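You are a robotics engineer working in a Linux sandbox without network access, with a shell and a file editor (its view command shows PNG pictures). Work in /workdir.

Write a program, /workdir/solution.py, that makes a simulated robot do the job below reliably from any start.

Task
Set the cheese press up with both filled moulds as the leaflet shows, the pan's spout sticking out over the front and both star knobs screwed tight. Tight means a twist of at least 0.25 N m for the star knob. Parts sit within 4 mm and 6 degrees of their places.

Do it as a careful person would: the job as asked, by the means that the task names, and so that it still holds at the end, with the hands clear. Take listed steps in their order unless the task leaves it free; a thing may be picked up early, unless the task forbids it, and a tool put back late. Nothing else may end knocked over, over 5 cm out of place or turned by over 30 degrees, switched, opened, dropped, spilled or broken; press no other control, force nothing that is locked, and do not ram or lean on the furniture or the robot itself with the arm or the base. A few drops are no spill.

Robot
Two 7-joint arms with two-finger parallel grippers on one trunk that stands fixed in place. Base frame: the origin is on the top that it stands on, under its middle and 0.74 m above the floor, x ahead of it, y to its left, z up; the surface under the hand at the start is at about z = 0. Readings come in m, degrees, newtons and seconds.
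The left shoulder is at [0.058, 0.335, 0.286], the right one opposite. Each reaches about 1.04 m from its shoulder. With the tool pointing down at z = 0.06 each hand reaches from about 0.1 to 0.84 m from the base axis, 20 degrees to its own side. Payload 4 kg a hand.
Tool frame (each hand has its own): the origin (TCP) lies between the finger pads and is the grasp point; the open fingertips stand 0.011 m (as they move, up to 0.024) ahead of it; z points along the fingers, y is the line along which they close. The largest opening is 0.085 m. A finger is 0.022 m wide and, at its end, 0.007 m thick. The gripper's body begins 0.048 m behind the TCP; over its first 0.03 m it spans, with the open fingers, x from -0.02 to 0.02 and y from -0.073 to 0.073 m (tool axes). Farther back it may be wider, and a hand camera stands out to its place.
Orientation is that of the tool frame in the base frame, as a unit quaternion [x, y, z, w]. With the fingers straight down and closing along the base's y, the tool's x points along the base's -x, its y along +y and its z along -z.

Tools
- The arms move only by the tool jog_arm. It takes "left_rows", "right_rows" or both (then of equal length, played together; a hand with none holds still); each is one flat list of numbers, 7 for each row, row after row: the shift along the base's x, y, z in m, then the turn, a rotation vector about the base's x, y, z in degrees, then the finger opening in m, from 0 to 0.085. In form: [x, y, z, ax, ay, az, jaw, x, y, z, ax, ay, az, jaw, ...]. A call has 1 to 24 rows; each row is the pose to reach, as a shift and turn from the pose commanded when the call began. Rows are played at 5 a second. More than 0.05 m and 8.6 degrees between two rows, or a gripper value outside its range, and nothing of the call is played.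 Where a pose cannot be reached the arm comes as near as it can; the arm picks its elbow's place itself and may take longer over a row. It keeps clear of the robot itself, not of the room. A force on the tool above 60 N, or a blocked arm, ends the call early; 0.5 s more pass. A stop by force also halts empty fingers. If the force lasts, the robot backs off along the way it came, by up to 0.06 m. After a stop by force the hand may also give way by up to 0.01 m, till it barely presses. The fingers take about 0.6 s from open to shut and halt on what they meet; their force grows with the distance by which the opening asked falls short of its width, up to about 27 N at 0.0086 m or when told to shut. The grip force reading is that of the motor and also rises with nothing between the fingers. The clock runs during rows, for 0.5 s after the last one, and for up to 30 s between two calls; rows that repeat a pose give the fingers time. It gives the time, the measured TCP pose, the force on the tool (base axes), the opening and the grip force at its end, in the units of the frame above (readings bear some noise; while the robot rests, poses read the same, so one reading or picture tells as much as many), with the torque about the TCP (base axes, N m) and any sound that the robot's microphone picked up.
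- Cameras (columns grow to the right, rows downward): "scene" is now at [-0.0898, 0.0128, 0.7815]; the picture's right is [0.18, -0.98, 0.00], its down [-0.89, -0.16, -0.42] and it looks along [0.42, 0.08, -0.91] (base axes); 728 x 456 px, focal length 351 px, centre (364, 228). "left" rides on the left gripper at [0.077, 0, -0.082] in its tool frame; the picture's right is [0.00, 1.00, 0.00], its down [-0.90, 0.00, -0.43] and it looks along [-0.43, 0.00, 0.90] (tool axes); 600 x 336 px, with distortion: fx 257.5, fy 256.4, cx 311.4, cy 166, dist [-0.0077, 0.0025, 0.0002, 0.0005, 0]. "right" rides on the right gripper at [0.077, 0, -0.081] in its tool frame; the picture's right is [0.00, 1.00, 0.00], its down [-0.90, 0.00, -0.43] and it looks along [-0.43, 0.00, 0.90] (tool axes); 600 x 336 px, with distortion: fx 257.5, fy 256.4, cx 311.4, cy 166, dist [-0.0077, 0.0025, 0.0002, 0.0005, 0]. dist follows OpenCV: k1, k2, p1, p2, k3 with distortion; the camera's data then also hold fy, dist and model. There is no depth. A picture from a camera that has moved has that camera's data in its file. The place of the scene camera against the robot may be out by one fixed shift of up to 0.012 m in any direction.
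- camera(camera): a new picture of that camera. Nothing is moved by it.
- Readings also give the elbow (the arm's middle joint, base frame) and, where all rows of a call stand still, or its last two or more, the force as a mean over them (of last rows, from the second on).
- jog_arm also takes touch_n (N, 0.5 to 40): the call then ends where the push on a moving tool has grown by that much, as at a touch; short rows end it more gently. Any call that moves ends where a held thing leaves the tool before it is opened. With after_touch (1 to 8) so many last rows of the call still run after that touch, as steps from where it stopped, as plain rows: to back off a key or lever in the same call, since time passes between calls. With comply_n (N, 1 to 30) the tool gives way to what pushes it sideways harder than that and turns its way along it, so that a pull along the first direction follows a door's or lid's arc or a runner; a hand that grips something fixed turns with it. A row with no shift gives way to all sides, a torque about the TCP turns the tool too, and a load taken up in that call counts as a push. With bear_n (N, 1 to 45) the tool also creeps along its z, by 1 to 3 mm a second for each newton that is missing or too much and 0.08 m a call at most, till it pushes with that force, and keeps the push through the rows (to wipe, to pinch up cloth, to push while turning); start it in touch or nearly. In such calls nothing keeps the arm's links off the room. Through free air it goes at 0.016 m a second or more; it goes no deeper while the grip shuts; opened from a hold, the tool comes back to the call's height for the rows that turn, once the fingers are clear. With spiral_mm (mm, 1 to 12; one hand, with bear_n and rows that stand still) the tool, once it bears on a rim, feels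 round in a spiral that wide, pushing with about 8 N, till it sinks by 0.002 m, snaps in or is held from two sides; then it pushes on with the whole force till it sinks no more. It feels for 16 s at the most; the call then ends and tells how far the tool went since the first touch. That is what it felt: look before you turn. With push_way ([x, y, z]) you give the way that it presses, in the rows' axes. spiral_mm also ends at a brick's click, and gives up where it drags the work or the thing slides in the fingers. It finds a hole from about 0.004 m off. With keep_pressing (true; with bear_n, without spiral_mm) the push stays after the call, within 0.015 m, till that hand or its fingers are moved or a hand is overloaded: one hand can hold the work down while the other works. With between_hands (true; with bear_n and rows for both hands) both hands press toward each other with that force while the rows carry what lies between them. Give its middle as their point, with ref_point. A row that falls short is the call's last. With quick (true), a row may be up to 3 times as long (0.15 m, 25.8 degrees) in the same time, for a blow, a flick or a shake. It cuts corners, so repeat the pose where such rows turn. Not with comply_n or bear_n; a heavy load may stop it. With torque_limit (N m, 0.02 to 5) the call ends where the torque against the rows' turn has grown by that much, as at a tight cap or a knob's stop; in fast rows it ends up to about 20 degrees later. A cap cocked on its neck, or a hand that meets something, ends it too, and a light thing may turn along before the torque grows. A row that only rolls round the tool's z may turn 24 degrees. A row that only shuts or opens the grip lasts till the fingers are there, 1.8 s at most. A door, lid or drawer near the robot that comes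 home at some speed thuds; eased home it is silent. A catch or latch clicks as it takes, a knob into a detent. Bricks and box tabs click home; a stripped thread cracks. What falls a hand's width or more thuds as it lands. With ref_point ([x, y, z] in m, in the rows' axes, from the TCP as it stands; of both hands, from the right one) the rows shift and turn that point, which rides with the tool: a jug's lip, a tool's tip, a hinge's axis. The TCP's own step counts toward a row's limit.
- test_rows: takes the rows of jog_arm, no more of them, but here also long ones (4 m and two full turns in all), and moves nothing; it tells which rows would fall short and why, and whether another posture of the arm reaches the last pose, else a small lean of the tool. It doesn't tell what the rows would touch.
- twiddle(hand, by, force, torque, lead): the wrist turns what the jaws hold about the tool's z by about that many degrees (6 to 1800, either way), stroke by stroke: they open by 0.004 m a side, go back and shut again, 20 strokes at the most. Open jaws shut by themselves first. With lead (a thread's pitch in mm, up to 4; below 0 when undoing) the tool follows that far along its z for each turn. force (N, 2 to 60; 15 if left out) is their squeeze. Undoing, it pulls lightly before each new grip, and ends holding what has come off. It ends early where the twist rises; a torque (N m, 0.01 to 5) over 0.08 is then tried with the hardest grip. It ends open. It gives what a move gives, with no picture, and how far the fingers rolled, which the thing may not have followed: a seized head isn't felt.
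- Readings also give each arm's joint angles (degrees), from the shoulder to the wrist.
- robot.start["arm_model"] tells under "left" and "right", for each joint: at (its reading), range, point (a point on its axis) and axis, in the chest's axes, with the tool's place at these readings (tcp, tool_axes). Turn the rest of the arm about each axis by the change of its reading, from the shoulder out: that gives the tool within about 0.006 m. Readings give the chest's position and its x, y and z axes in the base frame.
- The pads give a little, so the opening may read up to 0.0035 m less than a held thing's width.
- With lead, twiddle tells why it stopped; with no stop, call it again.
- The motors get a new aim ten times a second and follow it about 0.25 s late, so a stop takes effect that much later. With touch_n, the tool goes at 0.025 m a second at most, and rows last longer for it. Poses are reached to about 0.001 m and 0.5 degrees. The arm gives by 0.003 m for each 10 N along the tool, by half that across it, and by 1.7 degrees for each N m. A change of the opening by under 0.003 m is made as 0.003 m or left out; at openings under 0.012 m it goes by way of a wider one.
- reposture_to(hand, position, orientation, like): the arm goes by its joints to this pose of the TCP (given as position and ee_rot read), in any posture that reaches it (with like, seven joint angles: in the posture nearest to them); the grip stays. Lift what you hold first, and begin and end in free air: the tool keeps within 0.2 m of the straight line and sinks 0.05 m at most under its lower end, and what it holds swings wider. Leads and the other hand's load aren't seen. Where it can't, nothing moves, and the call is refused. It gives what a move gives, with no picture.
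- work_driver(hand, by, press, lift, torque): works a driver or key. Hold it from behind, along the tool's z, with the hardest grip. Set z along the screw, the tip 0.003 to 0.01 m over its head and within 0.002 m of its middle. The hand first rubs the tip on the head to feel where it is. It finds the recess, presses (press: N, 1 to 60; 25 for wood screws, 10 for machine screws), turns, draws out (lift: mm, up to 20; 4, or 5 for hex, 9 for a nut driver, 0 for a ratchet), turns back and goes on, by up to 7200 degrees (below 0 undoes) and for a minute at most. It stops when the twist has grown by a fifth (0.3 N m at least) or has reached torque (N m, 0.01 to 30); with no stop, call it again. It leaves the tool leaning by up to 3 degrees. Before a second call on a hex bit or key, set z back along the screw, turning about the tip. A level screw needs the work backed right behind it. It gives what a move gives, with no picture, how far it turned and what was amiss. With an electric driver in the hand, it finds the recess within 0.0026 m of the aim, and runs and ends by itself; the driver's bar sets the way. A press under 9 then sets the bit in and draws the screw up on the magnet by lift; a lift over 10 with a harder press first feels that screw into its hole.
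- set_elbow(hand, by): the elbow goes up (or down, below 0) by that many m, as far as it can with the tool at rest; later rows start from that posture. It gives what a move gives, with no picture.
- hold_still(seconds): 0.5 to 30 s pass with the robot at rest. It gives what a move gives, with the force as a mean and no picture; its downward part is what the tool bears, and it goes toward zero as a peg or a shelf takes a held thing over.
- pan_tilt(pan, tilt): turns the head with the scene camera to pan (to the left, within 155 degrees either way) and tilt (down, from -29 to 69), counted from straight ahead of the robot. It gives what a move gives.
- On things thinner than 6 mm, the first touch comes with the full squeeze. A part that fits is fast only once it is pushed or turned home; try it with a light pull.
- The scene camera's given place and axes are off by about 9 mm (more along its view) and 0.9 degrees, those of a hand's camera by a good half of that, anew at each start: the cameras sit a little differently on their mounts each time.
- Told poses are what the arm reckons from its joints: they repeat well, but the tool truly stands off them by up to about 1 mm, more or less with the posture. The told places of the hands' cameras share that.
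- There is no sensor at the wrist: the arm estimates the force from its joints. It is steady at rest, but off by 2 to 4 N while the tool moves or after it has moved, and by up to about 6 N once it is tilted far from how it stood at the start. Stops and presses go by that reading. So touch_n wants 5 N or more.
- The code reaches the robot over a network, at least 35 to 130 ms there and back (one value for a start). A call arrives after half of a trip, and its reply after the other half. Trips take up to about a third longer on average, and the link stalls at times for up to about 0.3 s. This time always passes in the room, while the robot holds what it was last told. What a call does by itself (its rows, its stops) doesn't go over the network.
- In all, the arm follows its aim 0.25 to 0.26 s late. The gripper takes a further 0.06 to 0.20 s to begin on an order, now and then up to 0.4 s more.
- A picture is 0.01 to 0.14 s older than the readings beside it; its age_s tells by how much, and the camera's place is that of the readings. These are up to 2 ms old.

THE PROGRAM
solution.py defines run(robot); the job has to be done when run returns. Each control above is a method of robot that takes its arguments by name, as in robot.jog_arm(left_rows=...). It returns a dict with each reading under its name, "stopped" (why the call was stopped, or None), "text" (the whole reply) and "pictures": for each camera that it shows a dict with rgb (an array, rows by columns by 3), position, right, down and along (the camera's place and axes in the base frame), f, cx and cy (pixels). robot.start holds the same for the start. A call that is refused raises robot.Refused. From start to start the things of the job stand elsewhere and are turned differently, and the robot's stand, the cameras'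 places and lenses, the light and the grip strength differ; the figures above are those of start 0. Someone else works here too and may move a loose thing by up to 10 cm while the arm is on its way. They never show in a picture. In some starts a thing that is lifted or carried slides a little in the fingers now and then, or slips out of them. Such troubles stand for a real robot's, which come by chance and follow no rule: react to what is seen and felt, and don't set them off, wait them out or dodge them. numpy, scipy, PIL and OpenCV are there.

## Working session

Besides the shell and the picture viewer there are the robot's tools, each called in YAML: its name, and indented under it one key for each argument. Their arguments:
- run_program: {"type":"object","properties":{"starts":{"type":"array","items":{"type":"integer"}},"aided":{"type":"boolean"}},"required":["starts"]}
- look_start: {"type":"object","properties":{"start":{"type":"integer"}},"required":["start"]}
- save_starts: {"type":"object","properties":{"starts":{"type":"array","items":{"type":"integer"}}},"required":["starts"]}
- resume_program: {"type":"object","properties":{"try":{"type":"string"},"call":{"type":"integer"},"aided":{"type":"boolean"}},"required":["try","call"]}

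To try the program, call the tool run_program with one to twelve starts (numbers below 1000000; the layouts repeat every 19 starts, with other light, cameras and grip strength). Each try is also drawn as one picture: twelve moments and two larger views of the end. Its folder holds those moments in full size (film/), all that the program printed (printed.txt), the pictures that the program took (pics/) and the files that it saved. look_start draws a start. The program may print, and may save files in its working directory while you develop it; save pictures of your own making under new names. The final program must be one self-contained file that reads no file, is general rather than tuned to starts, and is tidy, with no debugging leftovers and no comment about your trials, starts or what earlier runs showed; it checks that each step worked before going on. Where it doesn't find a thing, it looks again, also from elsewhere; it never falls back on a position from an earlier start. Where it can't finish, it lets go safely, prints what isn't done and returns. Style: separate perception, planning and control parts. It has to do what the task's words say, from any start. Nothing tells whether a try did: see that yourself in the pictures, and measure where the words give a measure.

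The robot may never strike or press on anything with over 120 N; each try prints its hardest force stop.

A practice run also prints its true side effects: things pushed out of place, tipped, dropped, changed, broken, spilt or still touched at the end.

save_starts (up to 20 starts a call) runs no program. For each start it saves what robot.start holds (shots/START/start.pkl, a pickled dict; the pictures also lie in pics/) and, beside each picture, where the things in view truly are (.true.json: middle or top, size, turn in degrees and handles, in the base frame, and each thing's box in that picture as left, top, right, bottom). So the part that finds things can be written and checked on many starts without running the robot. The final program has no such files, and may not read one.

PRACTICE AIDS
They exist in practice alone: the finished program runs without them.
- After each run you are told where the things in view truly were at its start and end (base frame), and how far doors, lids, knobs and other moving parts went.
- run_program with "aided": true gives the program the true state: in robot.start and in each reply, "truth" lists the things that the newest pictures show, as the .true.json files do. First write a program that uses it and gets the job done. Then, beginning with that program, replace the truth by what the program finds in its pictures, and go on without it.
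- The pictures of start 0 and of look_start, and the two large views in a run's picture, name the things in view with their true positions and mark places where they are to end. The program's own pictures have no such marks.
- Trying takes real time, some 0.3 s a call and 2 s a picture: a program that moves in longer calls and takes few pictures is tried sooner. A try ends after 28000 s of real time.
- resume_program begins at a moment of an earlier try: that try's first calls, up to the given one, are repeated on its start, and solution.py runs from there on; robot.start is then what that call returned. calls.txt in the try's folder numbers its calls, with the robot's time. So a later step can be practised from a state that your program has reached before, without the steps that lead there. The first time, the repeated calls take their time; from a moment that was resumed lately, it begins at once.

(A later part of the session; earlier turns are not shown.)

run_program:
  starts: [30,32,33,34,35,36,37,46]
  aided: true

```text
start 30: the program ran to its end; ended at 1367 s after 925 calls; force stops 0; side effects: none; picture: runs/018_start30/film.png
truly, at the start (base frame, m): whey pan middle [0.243, 0.39, 0.011], turned -85.0 degrees; draining grid middle [0.409, 0.361, 0.015], turned -100.0 degrees; filled cheese mould middle [0.275, -0.219, 0.031], turned -85.0 degrees; wooden follower middle [0.47, -0.274, 0.02], turned 3.0 degrees; thick washer middle [0.551, -0.184, 0.003], turned -158.0 degrees; filled cheese mould middle [0.187, -0.354, 0.031], turned -74.0 degrees; wooden follower middle [0.376, -0.334, 0.02], turned 91.0 degrees; thick washer middle [0.12, -0.138, 0.003], turned 15.0 degrees; press beam middle [0.551, 0.384, 0.011],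 turned 90.0 degrees; star knob middle [0.475, -0.036, 0.022], turned -91.0 degrees; star knob middle [0.514, -0.1, 0.022], turned -90.0 degrees; leaflet middle [0.69, -0.046, 0.133], turned -92.0 degrees
truly, at the end (base frame, m): whey pan middle [0.3, 0.049, 0.041], turned -90.0 degrees; draining grid middle [0.315, 0.05, 0.049], turned -90.0 degrees; filled cheese mould middle [0.316, 0.106, 0.071], turned -56.0 degrees; wooden follower middle [0.316, 0.106, 0.098], turned 38.0 degrees; thick washer middle [0.314, -0.091, 0.144], turned -111.0 degrees; filled cheese mould middle [0.316, -0.006, 0.071], turned -48.0 degrees; wooden follower middle [0.316, -0.006, 0.098], turned 136.0 degrees; thick washer middle [0.315, 0.19, 0.144], turned 62.0 degrees; press beam middle [0.315, 0.05, 0.13], turned 90.0 degrees; star knob middle [0.38, -0.155, 0.017], turned -99.0 degrees; star knob middle [0.315, -0.092, 0.16], turned 1.0 degrees
[99] whey pan: INJECTED at [309. 100. 170.] row 21/30
[327] follower: INJECTED at [ 443. -124.   50.] row 8/25
[457] beam: INJECTED at [453. 153.  51.] row 12/28
[544] washer: INJECTED at [ 354. -215.  123.] row 18/29
[627] washer: INJECTED at [160. -25.  54.] row 8/28
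[711] star knob: INJECTED at [ 396. -174.   58.] row 11/25
[804] star knob: there is no way to take it
[820] star knob: there is no way to take it
[837] star knob: there is no way to take it
[854] star knob: there is no way to take it
[871] star knob: there is no way to take it
[888] star knob: there is no way to take it
[905] star knob: there is no way to take it
[922] star knob: there is no way to take it
[922] Giving up: the star knob was tried too often
[926] Not done: star knob
cpu 172 calls 926

start 32: the program ran to its end; ended at 1093 s after 710 calls; force stops 0; side effects: none; picture: runs/018_start32/film.png
truly, at the start (base frame, m): whey pan middle [0.303, 0.275, 0.011], turned -98.0 degrees; draining grid middle [0.531, 0.342, 0.015], turned -117.0 degrees; filled cheese mould middle [0.252, -0.294, 0.031], turned 149.0 degrees; wooden follower middle [0.389, -0.309, 0.02], turned -53.0 degrees; thick washer middle [0.181, -0.029, 0.003], turned -156.0 degrees; filled cheese mould middle [0.242, -0.453, 0.031], turned -97.0 degrees; wooden follower middle [0.435, -0.454, 0.02], turned 153.0 degrees; thick washer middle [0.521, -0.013, 0.003], turned -37.0 degrees; press beam middle [0.586, 0.127, 0.011], turned -178.0 degrees; star knob middle [0.488, -0.155, 0.022], turned -89.0 degrees; star knob middle [0.522, -0.275, 0.014], turned -87.0 degrees; leaflet middle [0.675, -0.222, 0.133], turned -95.0 degrees
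truly, at the end (base frame, m): whey pan middle [0.301, -0.05, 0.041], turned -90.0 degrees; draining grid middle [0.316, -0.05, 0.049], turned -90.0 degrees; filled cheese mould middle [0.316, 0.006, 0.071], turned 177.0 degrees; wooden follower middle [0.316, 0.006, 0.098], turned -8.0 degrees; thick washer middle [0.181, -0.029, 0.003], turned -156.0 degrees; filled cheese mould middle [0.315, -0.106, 0.071], turned 0.0 degrees; wooden follower middle [0.315, -0.106, 0.098], turned -147.0 degrees; thick washer middle [0.368, -0.188, 0.033], turned -54.0 degrees; press beam middle [0.315, -0.05, 0.13], turned 90.0 degrees; star knob middle [0.488, -0.155, 0.022], turned -89.0 degrees; star knob middle [0.522, -0.275, 0.014], turned -87.0 degrees
[106] whey pan: INJECTED at [315. -50. 171.] row 20/27
[276] cheese mould: it is not where it was
[315] cheese mould: INJECTED at [ 177. -488.   57.] row 4/33
[473] beam: INJECTED at [585. 127.  32.] row 2/27
[561] washer: INJECTED at [ 314. -190.  171.] row 21/22
[579] washer: there is no way to take it
[611] washer: there is no way to take it
[627] washer: there is no way to take it
[643] washer: there is no way to take it
[675] washer: there is no way to take it
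[691] washer: there is no way to take it
[707] washer: there is no way to take it
[707] Giving up: the washer was tried too often
[711] Not done: washer, washer, star knob, star knob
cpu 511 calls 711

start 33: the program ran to its end; ended at 1655 s after 1015 calls; force stops 0; side effects: none; picture: runs/018_start33/film.png
truly, at the start (base frame, m): whey pan middle [0.196, 0.548, 0.011], turned -109.0 degrees; draining grid middle [0.459, 0.647, 0.015], turned 158.0 degrees; filled cheese mould middle [0.152, 0.099, 0.031], turned -112.0 degrees; wooden follower middle [0.323, -0.053, 0.02], turned -59.0 degrees; thick washer middle [0.433, 0.356, 0.003], turned -168.0 degrees; filled cheese mould middle [0.167, -0.041, 0.031], turned -83.0 degrees; wooden follower middle [0.495, -0.169, 0.02], turned 21.0 degrees; thick washer middle [0.477, -0.059, 0.003], turned 37.0 degrees; press beam middle [0.559, 0.463, 0.011], turned -2.0 degrees; star knob middle [0.48, 0.16, 0.022], turned -83.0 degrees; star knob middle [0.425, 0.013, 0.014], turned -89.0 degrees; leaflet middle [0.671, 0.114, 0.133], turned -93.0 degrees
truly, at the end (base frame, m): whey pan middle [0.302, 0.25, 0.041], turned -90.0 degrees; draining grid middle [0.316, 0.251, 0.049], turned 90.0 degrees; filled cheese mould middle [0.316, 0.195, 0.071], turned -129.0 degrees; wooden follower middle [0.316, 0.307, 0.098], turned -14.0 degrees; thick washer middle [0.315, 0.389, 0.144], turned -160.0 degrees; filled cheese mould middle [0.317, 0.307, 0.071], turned -23.0 degrees; wooden follower middle [0.316, 0.195, 0.098], turned 65.0 degrees; press beam middle [0.315, 0.251, 0.13], turned -90.0 degrees; star knob middle [0.314, 0.109, 0.16], turned -50.0 degrees; star knob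 middle [0.315, 0.392, 0.16], turned -174.0 degrees
[254] whey pan: INJECTED at [315. 250.  76.] row 28/30
[338] cheese mould: INJECTED at [241. 221.  78.] row 10/18
[421] cheese mould: the cheese mould slipped out of the right hand
[688] washer: INJECTED at [406. 390.  53.] row 5/19
[770] star knob: INJECTED at [389. 110. 148.] row 12/19
[893] star knob: INJECTED at [460. 300.  32.] row 7/9
[931] star knob: it was put down to be taken anew
[1016] The press is set up.
cpu 162 calls 1016

start 34: the program ran to its end; ended at 921 s after 612 calls; force stops 0; side effects: none; picture: runs/018_start34/film.png
truly, at the start (base frame, m): whey pan middle [0.243, 0.419, 0.011], turned -66.0 degrees; draining grid middle [0.456, 0.339, 0.015], turned -91.0 degrees; filled cheese mould middle [0.316, -0.163, 0.031], turned -3.0 degrees; wooden follower middle [0.47, -0.265, 0.02], turned -171.0 degrees; thick washer middle [0.634, 0.185, 0.003], turned 177.0 degrees; filled cheese mould middle [0.255, -0.351, 0.031], turned -71.0 degrees; wooden follower middle [0.438, -0.413, 0.02], turned -145.0 degrees; thick washer middle [0.513, 0.117, 0.003], turned -143.0 degrees; press beam middle [0.556, 0.352, 0.011], turned -90.0 degrees; star knob middle [0.494, -0.02, 0.022], turned -90.0 degrees; star knob middle [0.484, -0.092, 0.022], turned 120.0 degrees; leaflet middle [0.67, -0.095, 0.133], turned -89.0 degrees
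truly, at the end (base frame, m): whey pan middle [0.322, 0.433, 0.011], turned -90.0 degrees; draining grid middle [0.456, 0.339, 0.015], turned -91.0 degrees; filled cheese mould middle [0.316, -0.163, 0.031], turned -3.0 degrees; wooden follower middle [0.47, -0.265, 0.02], turned -171.0 degrees; thick washer middle [0.634, 0.185, 0.003], turned 177.0 degrees; filled cheese mould middle [0.255, -0.351, 0.031], turned -71.0 degrees; wooden follower middle [0.438, -0.413, 0.02], turned -145.0 degrees; thick washer middle [0.513, 0.117, 0.003], turned -143.0 degrees; press beam middle [0.556, 0.352, 0.011], turned -90.0 degrees; star knob middle [0.494, -0.02, 0.022], turned -90.0 degrees; star knob middle [0.484, -0.092, 0.022], turned 120.0 degrees
[105] whey pan: INJECTED at [286. 332. 170.] row 16/34
[135] whey pan: it is not where it was
[250] whey pan: it is not where it was
[435] whey pan: it is not where it was
[613] Giving up: a whey pan is nowhere to be seen
[613] Not done: whey pan, draining grid, cheese mould, cheese mould, follower, follower, beam, washer, washer, star knob, star knob
cpu 327 calls 613

start 35: the program ran to its end; ended at 1625 s after 957 calls; force stops 0; side effects: none; picture: runs/018_start35/film.png
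truly, at the start (base frame, m): whey pan middle [0.186, 0.546, 0.011], turned -125.0 degrees; draining grid middle [0.404, 0.607, 0.015], turned -92.0 degrees; filled cheese mould middle [0.153, 0.07, 0.031], turned 166.0 degrees; wooden follower middle [0.345, -0.02, 0.02], turned -25.0 degrees; thick washer middle [0.468, 0.366, 0.003], turned -13.0 degrees; filled cheese mould middle [0.176, -0.127, 0.031], turned -77.0 degrees; wooden follower middle [0.517, -0.085, 0.02], turned 107.0 degrees; thick washer middle [0.435, 0.303, 0.003], turned -173.0 degrees; press beam middle [0.601, 0.618, 0.011], turned 107.0 degrees; star knob middle [0.508, 0.164, 0.022], turned -168.0 degrees; star knob middle [0.514, 0.1, 0.022], turned -90.0 degrees; leaflet middle [0.68, 0.113, 0.133], turned -90.0 degrees
truly, at the end (base frame, m): whey pan middle [0.301, 0.249, 0.041], turned -90.0 degrees; draining grid middle [0.316, 0.25, 0.049], turned -90.0 degrees; filled cheese mould middle [0.317, 0.306, 0.071], turned -134.0 degrees; wooden follower middle [0.316, 0.306, 0.098], turned 20.0 degrees; filled cheese mould middle [0.315, 0.194, 0.071], turned -63.0 degrees; wooden follower middle [0.315, 0.195, 0.098], turned 122.0 degrees; thick washer middle [0.314, 0.11, 0.144], turned 142.0 degrees; press beam middle [0.315, 0.249, 0.13], turned 90.0 degrees; star knob middle [0.314, 0.391, 0.16], turned -145.0 degrees; star knob middle [0.315, 0.108, 0.16], turned -17.0 degrees
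[104] whey pan: INJECTED at [199. 539. 170.] row 7/25
[184] draining grid: INJECTED at [392. 300.  67.] row 15/22
[518] beam: INJECTED at [600. 619.  51.] row 2/29
[634] washer: it is not where it was
[665] washer: it is not where it was
[824] star knob: INJECTED at [413. 387.  80.] row 14/28
[866] star knob: it was put down to be taken anew
[958] The press is set up.
cpu 235 calls 958

start 36: the program ran to its end; ended at 1291 s after 807 calls; force stops 0; side effects: none; picture: runs/018_start36/film.png
truly, at the start (base frame, m): whey pan middle [0.298, 0.383, 0.011], turned -96.0 degrees; draining grid middle [0.574, 0.381, 0.015], turned -169.0 degrees; filled cheese mould middle [0.306, -0.198, 0.031], turned 61.0 degrees; wooden follower middle [0.428, -0.225, 0.02], turned -8.0 degrees; thick washer middle [0.551, -0.217, 0.003], turned -141.0 degrees; filled cheese mould middle [0.33, -0.376, 0.031], turned -107.0 degrees; wooden follower middle [0.464, -0.407, 0.02], turned 180.0 degrees; thick washer middle [0.2, -0.142, 0.003], turned 38.0 degrees; press beam middle [0.565, 0.198, 0.011], turned -3.0 degrees; star knob middle [0.484, -0.013, 0.022], turned 25.0 degrees; star knob middle [0.523, -0.085, 0.022], turned -91.0 degrees; leaflet middle [0.696, -0.074, 0.133], turned -90.0 degrees; scrubbing brush middle [0.719, -0.487, 0.042], turned -70.0 degrees
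truly, at the end (base frame, m): 
[104] whey pan: INJECTED at [315.  50.  52.] row 26/27
[180] cheese mould: it is not where it was
[221] cheese mould: INJECTED at [315. 105.  77.] row 24/27
[433] beam: INJECTED at [538. 205.  45.] row 3/30
[522] washer: INJECTED at [ 315. -165.  123.] row 12/19
[611] washer: INJECTED at [482.  31.  48.] row 12/32
[642] washer: it is not where it was
[683] washer: it is not where it was
[718] washer: there is no way to take it
[738] washer: there is no way to take it
[754] washer: there is no way to take it
[786] washer: there is no way to take it
[805] washer: there is no way to take it
[805] Giving up: the washer was tried too often
[808] Not done: washer, star knob, star knob
cpu 543 calls 808

start 37: the program ran to its end; ended at 1415 s after 872 calls; force stops 0; side effects: cp washer1 on the floor; picture: runs/018_start37/film.png
truly, at the start (base frame, m): whey pan middle [0.246, 0.381, 0.011], turned -109.0 degrees; draining grid middle [0.46, 0.272, 0.015], turned 80.0 degrees; filled cheese mould middle [0.347, -0.198, 0.031], turned -81.0 degrees; wooden follower middle [0.163, 0.019, 0.02], turned 149.0 degrees; thick washer middle [0.201, -0.073, 0.003], turned -64.0 degrees; filled cheese mould middle [0.199, -0.299, 0.031], turned -178.0 degrees; wooden follower middle [0.312, -0.365, 0.02], turned -103.0 degrees; thick washer middle [0.46, 0.077, 0.003], turned -113.0 degrees; press beam middle [0.671, 0.356, 0.011], turned -106.0 degrees; star knob middle [0.512, -0.046, 0.022], turned -121.0 degrees; star knob middle [0.492, -0.134, 0.022], turned -74.0 degrees; leaflet middle [0.675, -0.109, 0.133], turned -88.0 degrees
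truly, at the end (base frame, m): whey pan middle [0.3, 0.05, 0.041], turned -90.0 degrees; draining grid middle [0.315, 0.051, 0.049], turned 90.0 degrees; filled cheese mould middle [0.316, 0.107, 0.071], turned -22.0 degrees; wooden follower middle [0.316, 0.107, 0.098], turned 141.0 degrees; filled cheese mould middle [0.315, -0.005, 0.071], turned -151.0 degrees; wooden follower middle [0.316, -0.005, 0.098], turned -72.0 degrees; thick washer middle [0.315, -0.091, 0.144], turned -112.0 degrees; press beam middle [0.315, 0.05, 0.13], turned -90.0 degrees; star knob middle [0.314, -0.091, 0.16], turned -48.0 degrees; star knob middle [0.406, -0.151, 0.018], turned -11.0 degrees
[189] cheese mould: INJECTED at [ 396. -133.   79.] row 13/27
[322] follower: INJECTED at [163.  19. 117.] row 5/13
[407] follower: INJECTED at [ 245. -201.   44.] row 9/30
[491] beam: INJECTED at [517. 234.  51.] row 10/29
[668] star knob: INJECTED at [ 368. -143.  147.] row 13/19
[751] star knob: there is no way to take it
[767] star knob: there is no way to take it
[784] star knob: there is no way to take it
[800] star knob: there is no way to take it
[817] star knob: there is no way to take it
[834] star knob: there is no way to take it
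[851] star knob: there is no way to take it
[868] star knob: there is no way to take it
[868] Giving up: the star knob was tried too often
[873] Not done: star knob
cpu 320 calls 873

start 46: the program ran to its end; ended at 1584 s after 1056 calls; force stops 0; side effects: none; picture: runs/018_start46/film.png
truly, at the start (base frame, m): whey pan middle [0.194, 0.14, 0.011], turned -64.0 degrees; draining grid middle [0.48, 0.179, 0.015], turned -65.0 degrees; filled cheese mould middle [0.18, -0.39, 0.031], turned -135.0 degrees; wooden follower middle [0.445, -0.421, 0.02], turned 104.0 degrees; thick washer middle [0.21, -0.204, 0.003], turned 17.0 degrees; filled cheese mould middle [0.305, -0.498, 0.031], turned -94.0 degrees; wooden follower middle [0.416, -0.526, 0.02], turned 12.0 degrees; thick washer middle [0.409, -0.255, 0.003], turned -8.0 degrees; press beam middle [0.642, 0.179, 0.011], turned -100.0 degrees; star knob middle [0.491, -0.232, 0.022], turned -85.0 degrees; star knob middle [0.514, -0.3, 0.022], turned -90.0 degrees; scrubbing brush middle [0.719, -0.687, 0.042], turned -70.0 degrees; leaflet middle [0.683, -0.301, 0.133], turned -86.0 degrees
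truly, at the end (base frame, m): whey pan middle [0.301, -0.15, 0.041], turned -90.0 degrees; draining grid middle [0.315, -0.151, 0.049], turned -90.0 degrees; filled cheese mould middle [0.316, -0.207, 0.071], turned -135.0 degrees; wooden follower middle [0.316, -0.094, 0.098], turned 148.0 degrees; thick washer middle [0.21, -0.204, 0.003], turned 17.0 degrees; filled cheese mould middle [0.316, -0.094, 0.071], turned -20.0 degrees; wooden follower middle [0.315, -0.206, 0.098], turned 72.0 degrees; thick washer middle [0.409, -0.255, 0.003], turned -8.0 degrees; press beam middle [0.472, 0.011, 0.02], turned -82.0 degrees; star knob middle [0.491, -0.232, 0.022], turned -85.0 degrees; star knob middle [0.514, -0.3, 0.022], turned -90.0 degrees
[146] draining grid: INJECTED at [473.  26.  48.] row 8/25
[260] cheese mould: it is not where it was
[337] follower: INJECTED at [ 438. -354.   51.] row 5/24
[457] beam: INJECTED at [438. -26.  51.] row 14/29
[498] beam: the beam slipped out of the right hand
[698] beam: the right hand found 22 mm instead of the beam
[878] beam: there is no way to take it
[1057] Giving up: a beam is nowhere to be seen
[1057] Not done: beam, washer, washer, star knob, star knob
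cpu 500 calls 1057
```

```bash
cd /workdir && ls && ls dev runs | head -120 && wc -l src/*.py
```

```text
dev
pics
runs
shots
solution.py
src
start0
v
dev:
an.py
base.py
build.py
c1.py
e1.py
e2.py
e3.py
e4.py
e5.py
e6.py
e7.py
e8.py
ed.py
m1.py
m2.py
m3.py
m4.py
meas.py
mont.py
p1.py
p2.py
p3.py
p4.py
p5.py
p6.py
p7.py
q1.py
q2.py
q3.py
q4.py
q5.py
rp.py
showlog.py
sol.py
t_dbg.py
t_drop.py
t_knob.py
t_survey.py
tj.py
tools.py
x1.npy

runs:
002_start0
003_start0
004_start0
005_start0
006_start0
007_start0
008_start0
009_start0
010_start0
011_start2
011_start3
012_start1
012_start10
012_start12
012_start2
012_start3
012_start4
012_start8
012_start9
013_start0
014_start0
015_start0
015_start1
015_start2
015_start3
016_start10
016_start2
016_start4
017_start23
017_start24
017_start25
017_start26
017_start27
017_start28
017_start29
017_start31
018_start30
018_start32
018_start33
018_start34
018_start35
018_start36
018_start37
018_start46
  231 src/a_geometry.py
  358 src/b_models.py
  295 src/c_perception.py
  256 src/d_scene.py
  338 src/e_planning.py
  213 src/g_control.py
  403 src/h_job.py
 2094 total
```

```bash
cd /workdir && cat src/h_job.py
```

```text
# ======================================================================================
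# The job
# ======================================================================================


class Workplace:
    """Moves the hands about among the things on the table, and looks at those."""

    def __init__(self, robot):
        self.rig, self.scene = Rig(robot), Scene()
        self.arms = self.rig.arms
        self.unknown = [box(*WORK_AREA, (0, POST_TOP))]

    def other(self, arm):
        return next(other for other in self.arms.values() if other is not arm)

    def relief(self, *ignored, beside=None):
        """All that a hand has to keep clear of; `beside` is the arm that stays where it is."""
        solids = ROBOT_STAND + self.unknown + self.scene.room()
        solids += [solid for thing in self.scene.without(*ignored) for solid in thing.solids]
        if beside:
            solids += [solid.moved(beside.tool) for solid in hand_solids(beside.opening)]
        return Relief(solids)

    def travel(self, arm, tool):
        hull = hand_skin(round(arm.opening))
        if arm.load:
            hull = np.vstack([hull, Thing(arm.load.kind, arm.grip).skin(8)])
        relief = self.relief(arm.load, beside=self.other(arm))
        arm.aim = arm.tool
        for way in routes(arm.hand, arm.place, place_of(arm.hand, tool), hull, relief, bool(arm.load))[:8]:
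            if arm.reaches(way):
                return arm.follow(way)
        raise OutOfReach(f"the {arm.hand} hand has no way to {tool[:3, 3].round()}")

    def park(self, arm):
        if length(arm.tool[:3, 3] - parking(arm.hand)[:3, 3]) > 20:
            self.travel(arm, parking(arm.hand))
            arm.straighten()

    def look_at(self, arm, target, distance, wish=None, slant=5):
        """Takes a picture of a point with a hand's camera; a list with the view, or an empty one."""
        relief = self.relief(beside=self.other(arm))
        tool = viewpoint(arm.hand, np.array(target, float), distance, slant, relief, wish)
        if tool is None:
            return []
        try:
            self.travel(arm, tool)
        except OutOfReach:
            return []
        arm.set_jaw(WIDEST)
        return [self.rig.look(arm.hand)]

    def survey(self, shift=(0, 0)):
        """Pictures of the whole table and of the press, with all three cameras."""
        for arm in self.arms.values():
            self.park(arm)
        views = [self.rig.look("scene")]
        for hand, side in HANDS.items():
            arm, middle = self.arms[hand], self.scene.press.at + UP * 30
            end = middle + (0, side * 120, 0)
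            for x, y in ((270, 470), (570, 450), (520, 130)):
                views += self.look_at(arm, (x + shift[0], side * y + shift[1], 0), 430)
            for target, distance, roll in ((middle, 330, 90), (end, 262, 70), (end, 262, -20), (middle, 300, -100)):
                views += self.look_at(arm, target, distance, with_roll(hand, roll))
            views += self.look_at(arm, (170, side * 110, 0), 400)
            self.park(arm)
        return views

    def study(self, point, distance):
        """Pictures of one spot from above, from two sides and from the head."""
        arm = self.arms["left" if point[1] > 0 else "right"]
        self.park(self.other(arm))
        rolls = sorted((-100, 0, 100), key=lambda roll: roll * np.sign(roll_of(arm.hand, arm.tool)), reverse=True)
        views = [self.rig.look("scene")]
        for roll in rolls:
            views += self.look_at(arm, point, distance, with_roll(arm.hand, roll), 38 if roll else 5)
        return views + [self.rig.look("scene")]

    def get_to_know(self):
        """Finds the press, calibrates the cameras on it, and finds the other things."""
        pictures = self.rig.robot.start["pictures"]
        self.scene.get_bearings([self.rig.view_of(name, pictures[name]) for name in self.rig.cameras if name in pictures])
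        for arm in self.arms.values():
            self.park(arm)
        for pan, tilt in ((None, None), (0, 62), (30, 62), (-30, 62)):
            if tilt:
                self.rig.call("pan_tilt", pan=pan, tilt=tilt)
            if self.scene.get_bearings([self.rig.look("scene")]):
                views = self.survey()
                if self.scene.calibrate(views):
                    self.scene.take_stock(views)
                    self.scene.refine(views)
                    self.unknown = []
                    return
        raise Impasse("the press is nowhere to be seen")

    def hunt(self, kind, last_pose=None):
        """Looks for one more part of a kind: round where it last was, then all over the table."""
        views = []
        if last_pose is not None:
            spot = np.array([*last_pose[:2, 3], min(last_pose[2, 3], 60)])
            for distance, radius, least in ((300, 170, 0.58), (420, 320, 0.54)):
                views += self.study(spot, distance)
                if self.scene.find_any_way(kind, views, around(spot, radius), least, last_pose):
                    return
        for shift, least in (((0, 0), 0.5), ((-60, 70), 0.42)):
            views += self.survey(shift)
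            if self.scene.find_any_way(kind, views, WORK_AREA, least, last_pose):
                return
        raise Impasse(f"a {kind.name} is nowhere to be seen")


class Job:
    """Brings the parts to their seats, one after the other."""

    TRIES_PER_SEAT = 8

    def __init__(self, robot):
        self.place = Workplace(robot)
        self.rig, self.scene, self.arms = self.place.rig, self.place.scene, self.place.arms
        self.seats = leaflet_steps()
        self.missing = []

    @property
    def seated(self):
        return [seat.part for seat in self.seats if seat.part]

    def loose(self, kind):
        return [part for part in self.scene.of_kind(kind) if part not in self.seated]

    def work(self):
        setbacks = {seat: 0 for seat in self.seats}
        while seat := next((seat for seat in self.seats if not seat.done), None):
            try:
                self.free_hands()
                if self.place.unknown:
                    self.place.get_to_know()
                self.serve(seat)
            except Setback as setback:
                print(f"{seat.kind.name}: {setback}")
                setbacks[seat] += 1
                if setbacks[seat] >= self.TRIES_PER_SEAT:
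                    raise Impasse(f"the {seat.kind.name} was tried too often") from setback
                if isinstance(setback, Loss):
                    self.write_off(setback.part)

    def write_off(self, part):
        """Notes that a part has to be looked for."""
        self.scene.forget(part)
        self.missing.append(part)
        for seat in self.seats:
            if seat.part is part:
                seat.part, seat.done = None, False

    def free_hands(self):
        """Puts down what a hand still holds, and lifts the hands out of the things."""
        for arm in self.arms.values():
            if arm.load:
                try:
                    self.put_aside(arm)
                except Loss as loss:
                    self.write_off(loss.part)
            if arm.tool[2, 3] < 200:
                arm.aim = arm.tool
                arm.go(raised(arm.aim, min(70, 210 - arm.tool[2, 3])))

    def serve(self, seat):
        while self.missing:
            self.place.hunt(self.missing[-1].kind, self.missing[-1].pose)
            self.missing.pop()
        if not seat.part and not self.loose(seat.kind):
            self.place.hunt(seat.kind)
        seat.part = seat.part or next((part for part in self.loose(seat.kind) if seat.holds(part, self.scene.press)), None)
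        if not seat.part:
            arm, transfer = self.fetch(seat)
            if transfer.goal[2, 3] < seat.z - 10:
                self.put_down(arm, transfer.goal)
            elif seat.kind is KNOB:
                self.start_thread(arm, seat, transfer)
            else:
                self.set_in(arm, seat, transfer)
        if seat.kind is KNOB:
            self.tighten(seat)
        seat.done = True
        print(f"{seat.kind.name}: done")

    # ---- Taking a part ---------------------------------------------------------------

    def plan(self, seat):
        """The loose part that suits a seat best, and how to bring it there, or else to a place on the way.

        A part that has strayed on to the press goes first.
        """
        parts = self.loose(seat.kind)
        strays = [part for part in parts if part.at[2] > 20 and apart(part.pose, self.scene.press.pose) < PRESS.size
                  and not any(other.kind is part.kind and other.holds(part, self.scene.press) for other in self.seats)]
        parts = strays or parts
        kind, screwing = seat.kind, seat.kind is KNOB
        reliefs = {part: self.place.relief(part) for part in parts}
        goal = seat.pose(self.scene.press)
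        choices = [(part, transfer) for part in parts if tilt_of(part.pose) < 40
                   for transfer in transfers(part, grasps(kind, screwing), goal, kind.spins, reliefs[part], screwing)]
        choices = choices or [
            (part, transfer) for part in parts for spot in resting_places(part, reliefs[part])[:3]
            for transfer in transfers(part, [*grasps(kind), *cross_grasps(part)], spot, ANY_SPIN, reliefs[part])
        ]
        if not choices:
            raise Loss(parts[0], "there is no way to take it")
        return min(choices, key=lambda choice: choice[1].cost + apart(choice[0].pose, choice[1].goal) / 500)

    def fetch(self, seat):
        part, transfer = self.plan(seat)
        arm, grasp = self.arms[transfer.hand], transfer.grasp
        self.place.park(self.place.other(arm))
        planned = part.pose
        self.place.travel(arm, raised(planned @ grasp.pose, 110))
        arm.set_jaw(grasp.opening)
        views = []
        for height in (110, clear_of(part, grasp) + 12):
            arm.settle(raised(part.pose @ grasp.pose, height))
            views.append(self.rig.look(arm.hand))
            if not self.scene.confirm(part, views[-1:], views[:-1]):
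                raise Loss(part, "it is not where it was")
            if apart(part.pose, planned) > 6:
                raise Setback("it has been moved")
        self.scene.review([*views, self.rig.look("scene")], self.scene.without(part, *self.seated))
        take = part.pose @ grasp.pose
        if not clearance(self.place.relief(part), take, grasp.opening):
            raise Setback("something is in the fingers' way")
        arm.settle(raised(take, height - 6))
        if arm.lower(take) > 2.0:
            raise Loss(part, "the fingers met something on their way down")
        arm.take(part, grasp)
        return arm, transfer

    # ---- Putting it in its place -----------------------------------------------------

    def line_up(self, arm, seat, goal, closely):
        """Brings the load over its seat and measures both; gives the tool's pose that would seat it.

        The other hand's camera helps if it is to be done closely, or if the load has slid.
        """
        part = arm.load
        hover = raised(goal, seat.mouth - seat.z + 16)
        self.place.travel(arm, hover @ inverse(arm.grip))
        fixed = [self.scene.press, *self.seated]
        views = [self.rig.look(arm.hand), self.rig.look("scene")]
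        correction, _ = (self.scene.anchor(view, fixed) for view in views)
        tool = correction @ arm.tool
        seen = self.scene.fit_held(part, views, tool, arm.grip)
        slide = inverse(tool @ arm.grip) @ part.pose
        if closely or part.kind in (BEAM, KNOB) or not seen or length(slide[:3, 3]) > 2 or tilt_of(slide) > 2.5:
            for view in self.side_view(arm, hover):
                self.scene.anchor(view, fixed)
                seen = self.scene.fit_held(part, [*views, view], tool, arm.grip)
            if not seen:
                raise Setback("it does not sit in the fingers as it should")
        arm.grip = inverse(tool) @ part.pose
        if part.kind.round or part.kind is KNOB:
            goal = frame(goal[:3, 3], yaw_of(part.pose))
        return inverse(correction) @ goal @ inverse(arm.grip)

    def look_over(self, arm, part):
        """Pictures of a part that a hand has just left: from where the hand is, from above, and from the head."""
        views = [self.rig.look(arm.hand)]
        views += self.place.look_at(arm, part.at, 270, with_roll(arm.hand, roll_of(arm.hand, arm.tool)))
        views.append(self.rig.look("scene"))
        for view in views:
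            self.scene.anchor(view, [self.scene.press, *(other for other in self.seated if other is not part)])
        return views

    def side_view(self, arm, pose):
        """A picture of an arm's load, which is at the pose, with the other hand's camera."""
        helper, kind = self.place.other(arm), arm.load.kind
        ends = carry(pose, [(s * POST_X * (kind is BEAM), 0, 0) for s in SIDES])
        target = max(ends, key=lambda end: end[1] * HANDS[helper.hand])
        hand = [solid.moved(arm.tool) for solid in hand_solids(arm.opening)]
        wish = with_sight(target + at_height(ring(min(kind.size, 40), 8), 0), hand)
        for distance in (240, 300, 370):
            if views := self.place.look_at(helper, target, distance, wish, 55):
                return views
        return []

    def set_in(self, arm, seat, transfer):
        part, depth = arm.load, seat.mouth - seat.z
        for attempt in range(3):
            put = self.line_up(arm, seat, transfer.goal, closely=attempt > 0)
            arm.settle(raised(put, depth + 4))
            left = arm.lower(raised(put, 0.3))
            if left > 2.0:
                arm.feel_in(3)
                left = arm.tool[2, 3] - put[2, 3]
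            if left < 2.0:
                break
            arm.go(raised(put, depth + 16), step=8)
        else:
            raise Setback("it does not go in")
        arm.release(transfer.grasp.opening)
        part.pose = frame((*part.at[:2], seat.z), yaw_of(part.pose))
        arm.go(raised(arm.aim, 80), step=16)
        if not self.scene.confirm(part, self.look_over(arm, part)) or not seat.holds(part, self.scene.press):
            raise Loss(part, "it does not sit in its place")
        seat.part = part

    def put_down(self, arm, goal):
        """Sets the load on the table and gives it up, so that it is looked for and taken anew."""
        put = goal @ inverse(arm.grip)
        self.place.travel(arm, raised(put, 20))
        arm.lower(raised(put, -16))
        self.let_go(arm)

    def put_aside(self, arm):
        """Puts the load on a free spot, or else straight down."""
        part = arm.load
        relief = self.place.relief(part)
        for spot, spin in itertools.product(resting_places(part, relief), (0, 45, -45, 90, -90)):
            goal = spot @ frame(yaw=yaw_of(part.pose) + spin)
            put = goal @ inverse(arm.grip)
            if strain(arm.hand, put) < 1.5 and clearance(relief, put, min(arm.opening + 14, WIDEST)):
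                with contextlib.suppress(OutOfReach):
                    self.put_down(arm, goal)
        arm.lower(raised(arm.aim, -part.skin(20)[:, 2].min() - 5))
        self.let_go(arm)

    @staticmethod
    def let_go(arm):
        part = arm.load
        arm.release(min(arm.opening + 14, WIDEST))
        raise Loss(part, "it was put down to be taken anew")

    # ---- The knobs -------------------------------------------------------------------

    def start_thread(self, arm, seat, transfer):
        part = arm.load
        for attempt in range(3):
            put = self.line_up(arm, seat, transfer.goal, closely=attempt > 0)
            arm.settle(raised(put, seat.mouth - seat.z + 4))
            if arm.lower(raised(put, 3)) > seat.mouth - seat.z - 2.6:
                arm.feel_in(3)
            arm.turn_load(-175)
            if arm.load_is_fast():
                break
            arm.go(raised(arm.aim, 16), step=8)
        else:
            raise Setback("it does not catch the thread")
        arm.release(transfer.grasp.opening)
        part.pose = frame((*seat.pose(self.scene.press)[:2, 3], seat.mouth - 2), yaw_of(part.pose))
        seat.part = part

    def tighten(self, seat):
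        """Screws a knob down till it takes the full twist twice, and sees that it sits on its washer."""
        knob = seat.part
        arm = min(self.arms.values(), key=lambda arm: apart(arm.tool, knob.pose))
        self.place.park(self.place.other(arm))
        stops = 0
        for _ in range(12):
            self.reach_round(arm, knob)
            rolled, stopped = arm.twiddle(30 if stops else 720)
            knob.pose = raised(knob.pose, max(-rolled / 360 * THREAD_PITCH, seat.z - knob.at[2]))
            stops = stops + 1 if stopped else 0
            if stops == 2:
                break
        else:
            raise Loss(knob, "it does not get tight")
        arm.go(raised(arm.aim, 70), step=16)
        views = self.look_over(arm, knob)
        guesses = [frame(knob.at + UP * rise, spin) for rise in (0, 5) for spin in (0, 24, 48)]
        seen, match = best_fit(KNOB, guesses, views, self.scene.without(knob), ON_THREAD)
        knob.pose = seen.pose
        if not match.good or knob.at[2] > seat.z + 2.5:
            raise Loss(knob, "it does not sit on its washer")

    def reach_round(self, arm, knob):
        """Brings the open fingers round a knob on its rod."""
        over = frame(knob.at + UP * KNOB_DEPTH, yaw_of(arm.tool @ DOWN)) @ DOWN
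        if apart(arm.tool, over) > 5 or arm.opening < 50:
            self.place.travel(arm, raised(over, 50))
        arm.set_jaw(max(arm.jaw, 62.0))
        arm.settle(raised(over, max(arm.tool[2, 3] - over[2, 3], 0)))
        if arm.tool[2, 3] > over[2, 3] + 1 and arm.lower(over) > 3:
            raise Loss(knob, "the fingers do not get round it")

    def leave(self):
        """Lets go safely, takes the hands away, and tells what is not done."""
        for step in (self.free_hands, *(functools.partial(self.place.park, arm) for arm in self.arms.values())):
            try:
                step()
            except Setback as setback:
                print(f"While leaving: {setback}")
        undone = [seat.kind.name for seat in self.seats if not seat.done]
        print("Not done: " + ", ".join(undone) if undone else "The press is set up.")


def run(robot):
    job = Job(robot)
    try:
        job.work()
    except (Impasse, Setback) as reason:
        print(f"Giving up: {reason}")
    job.leave()
```

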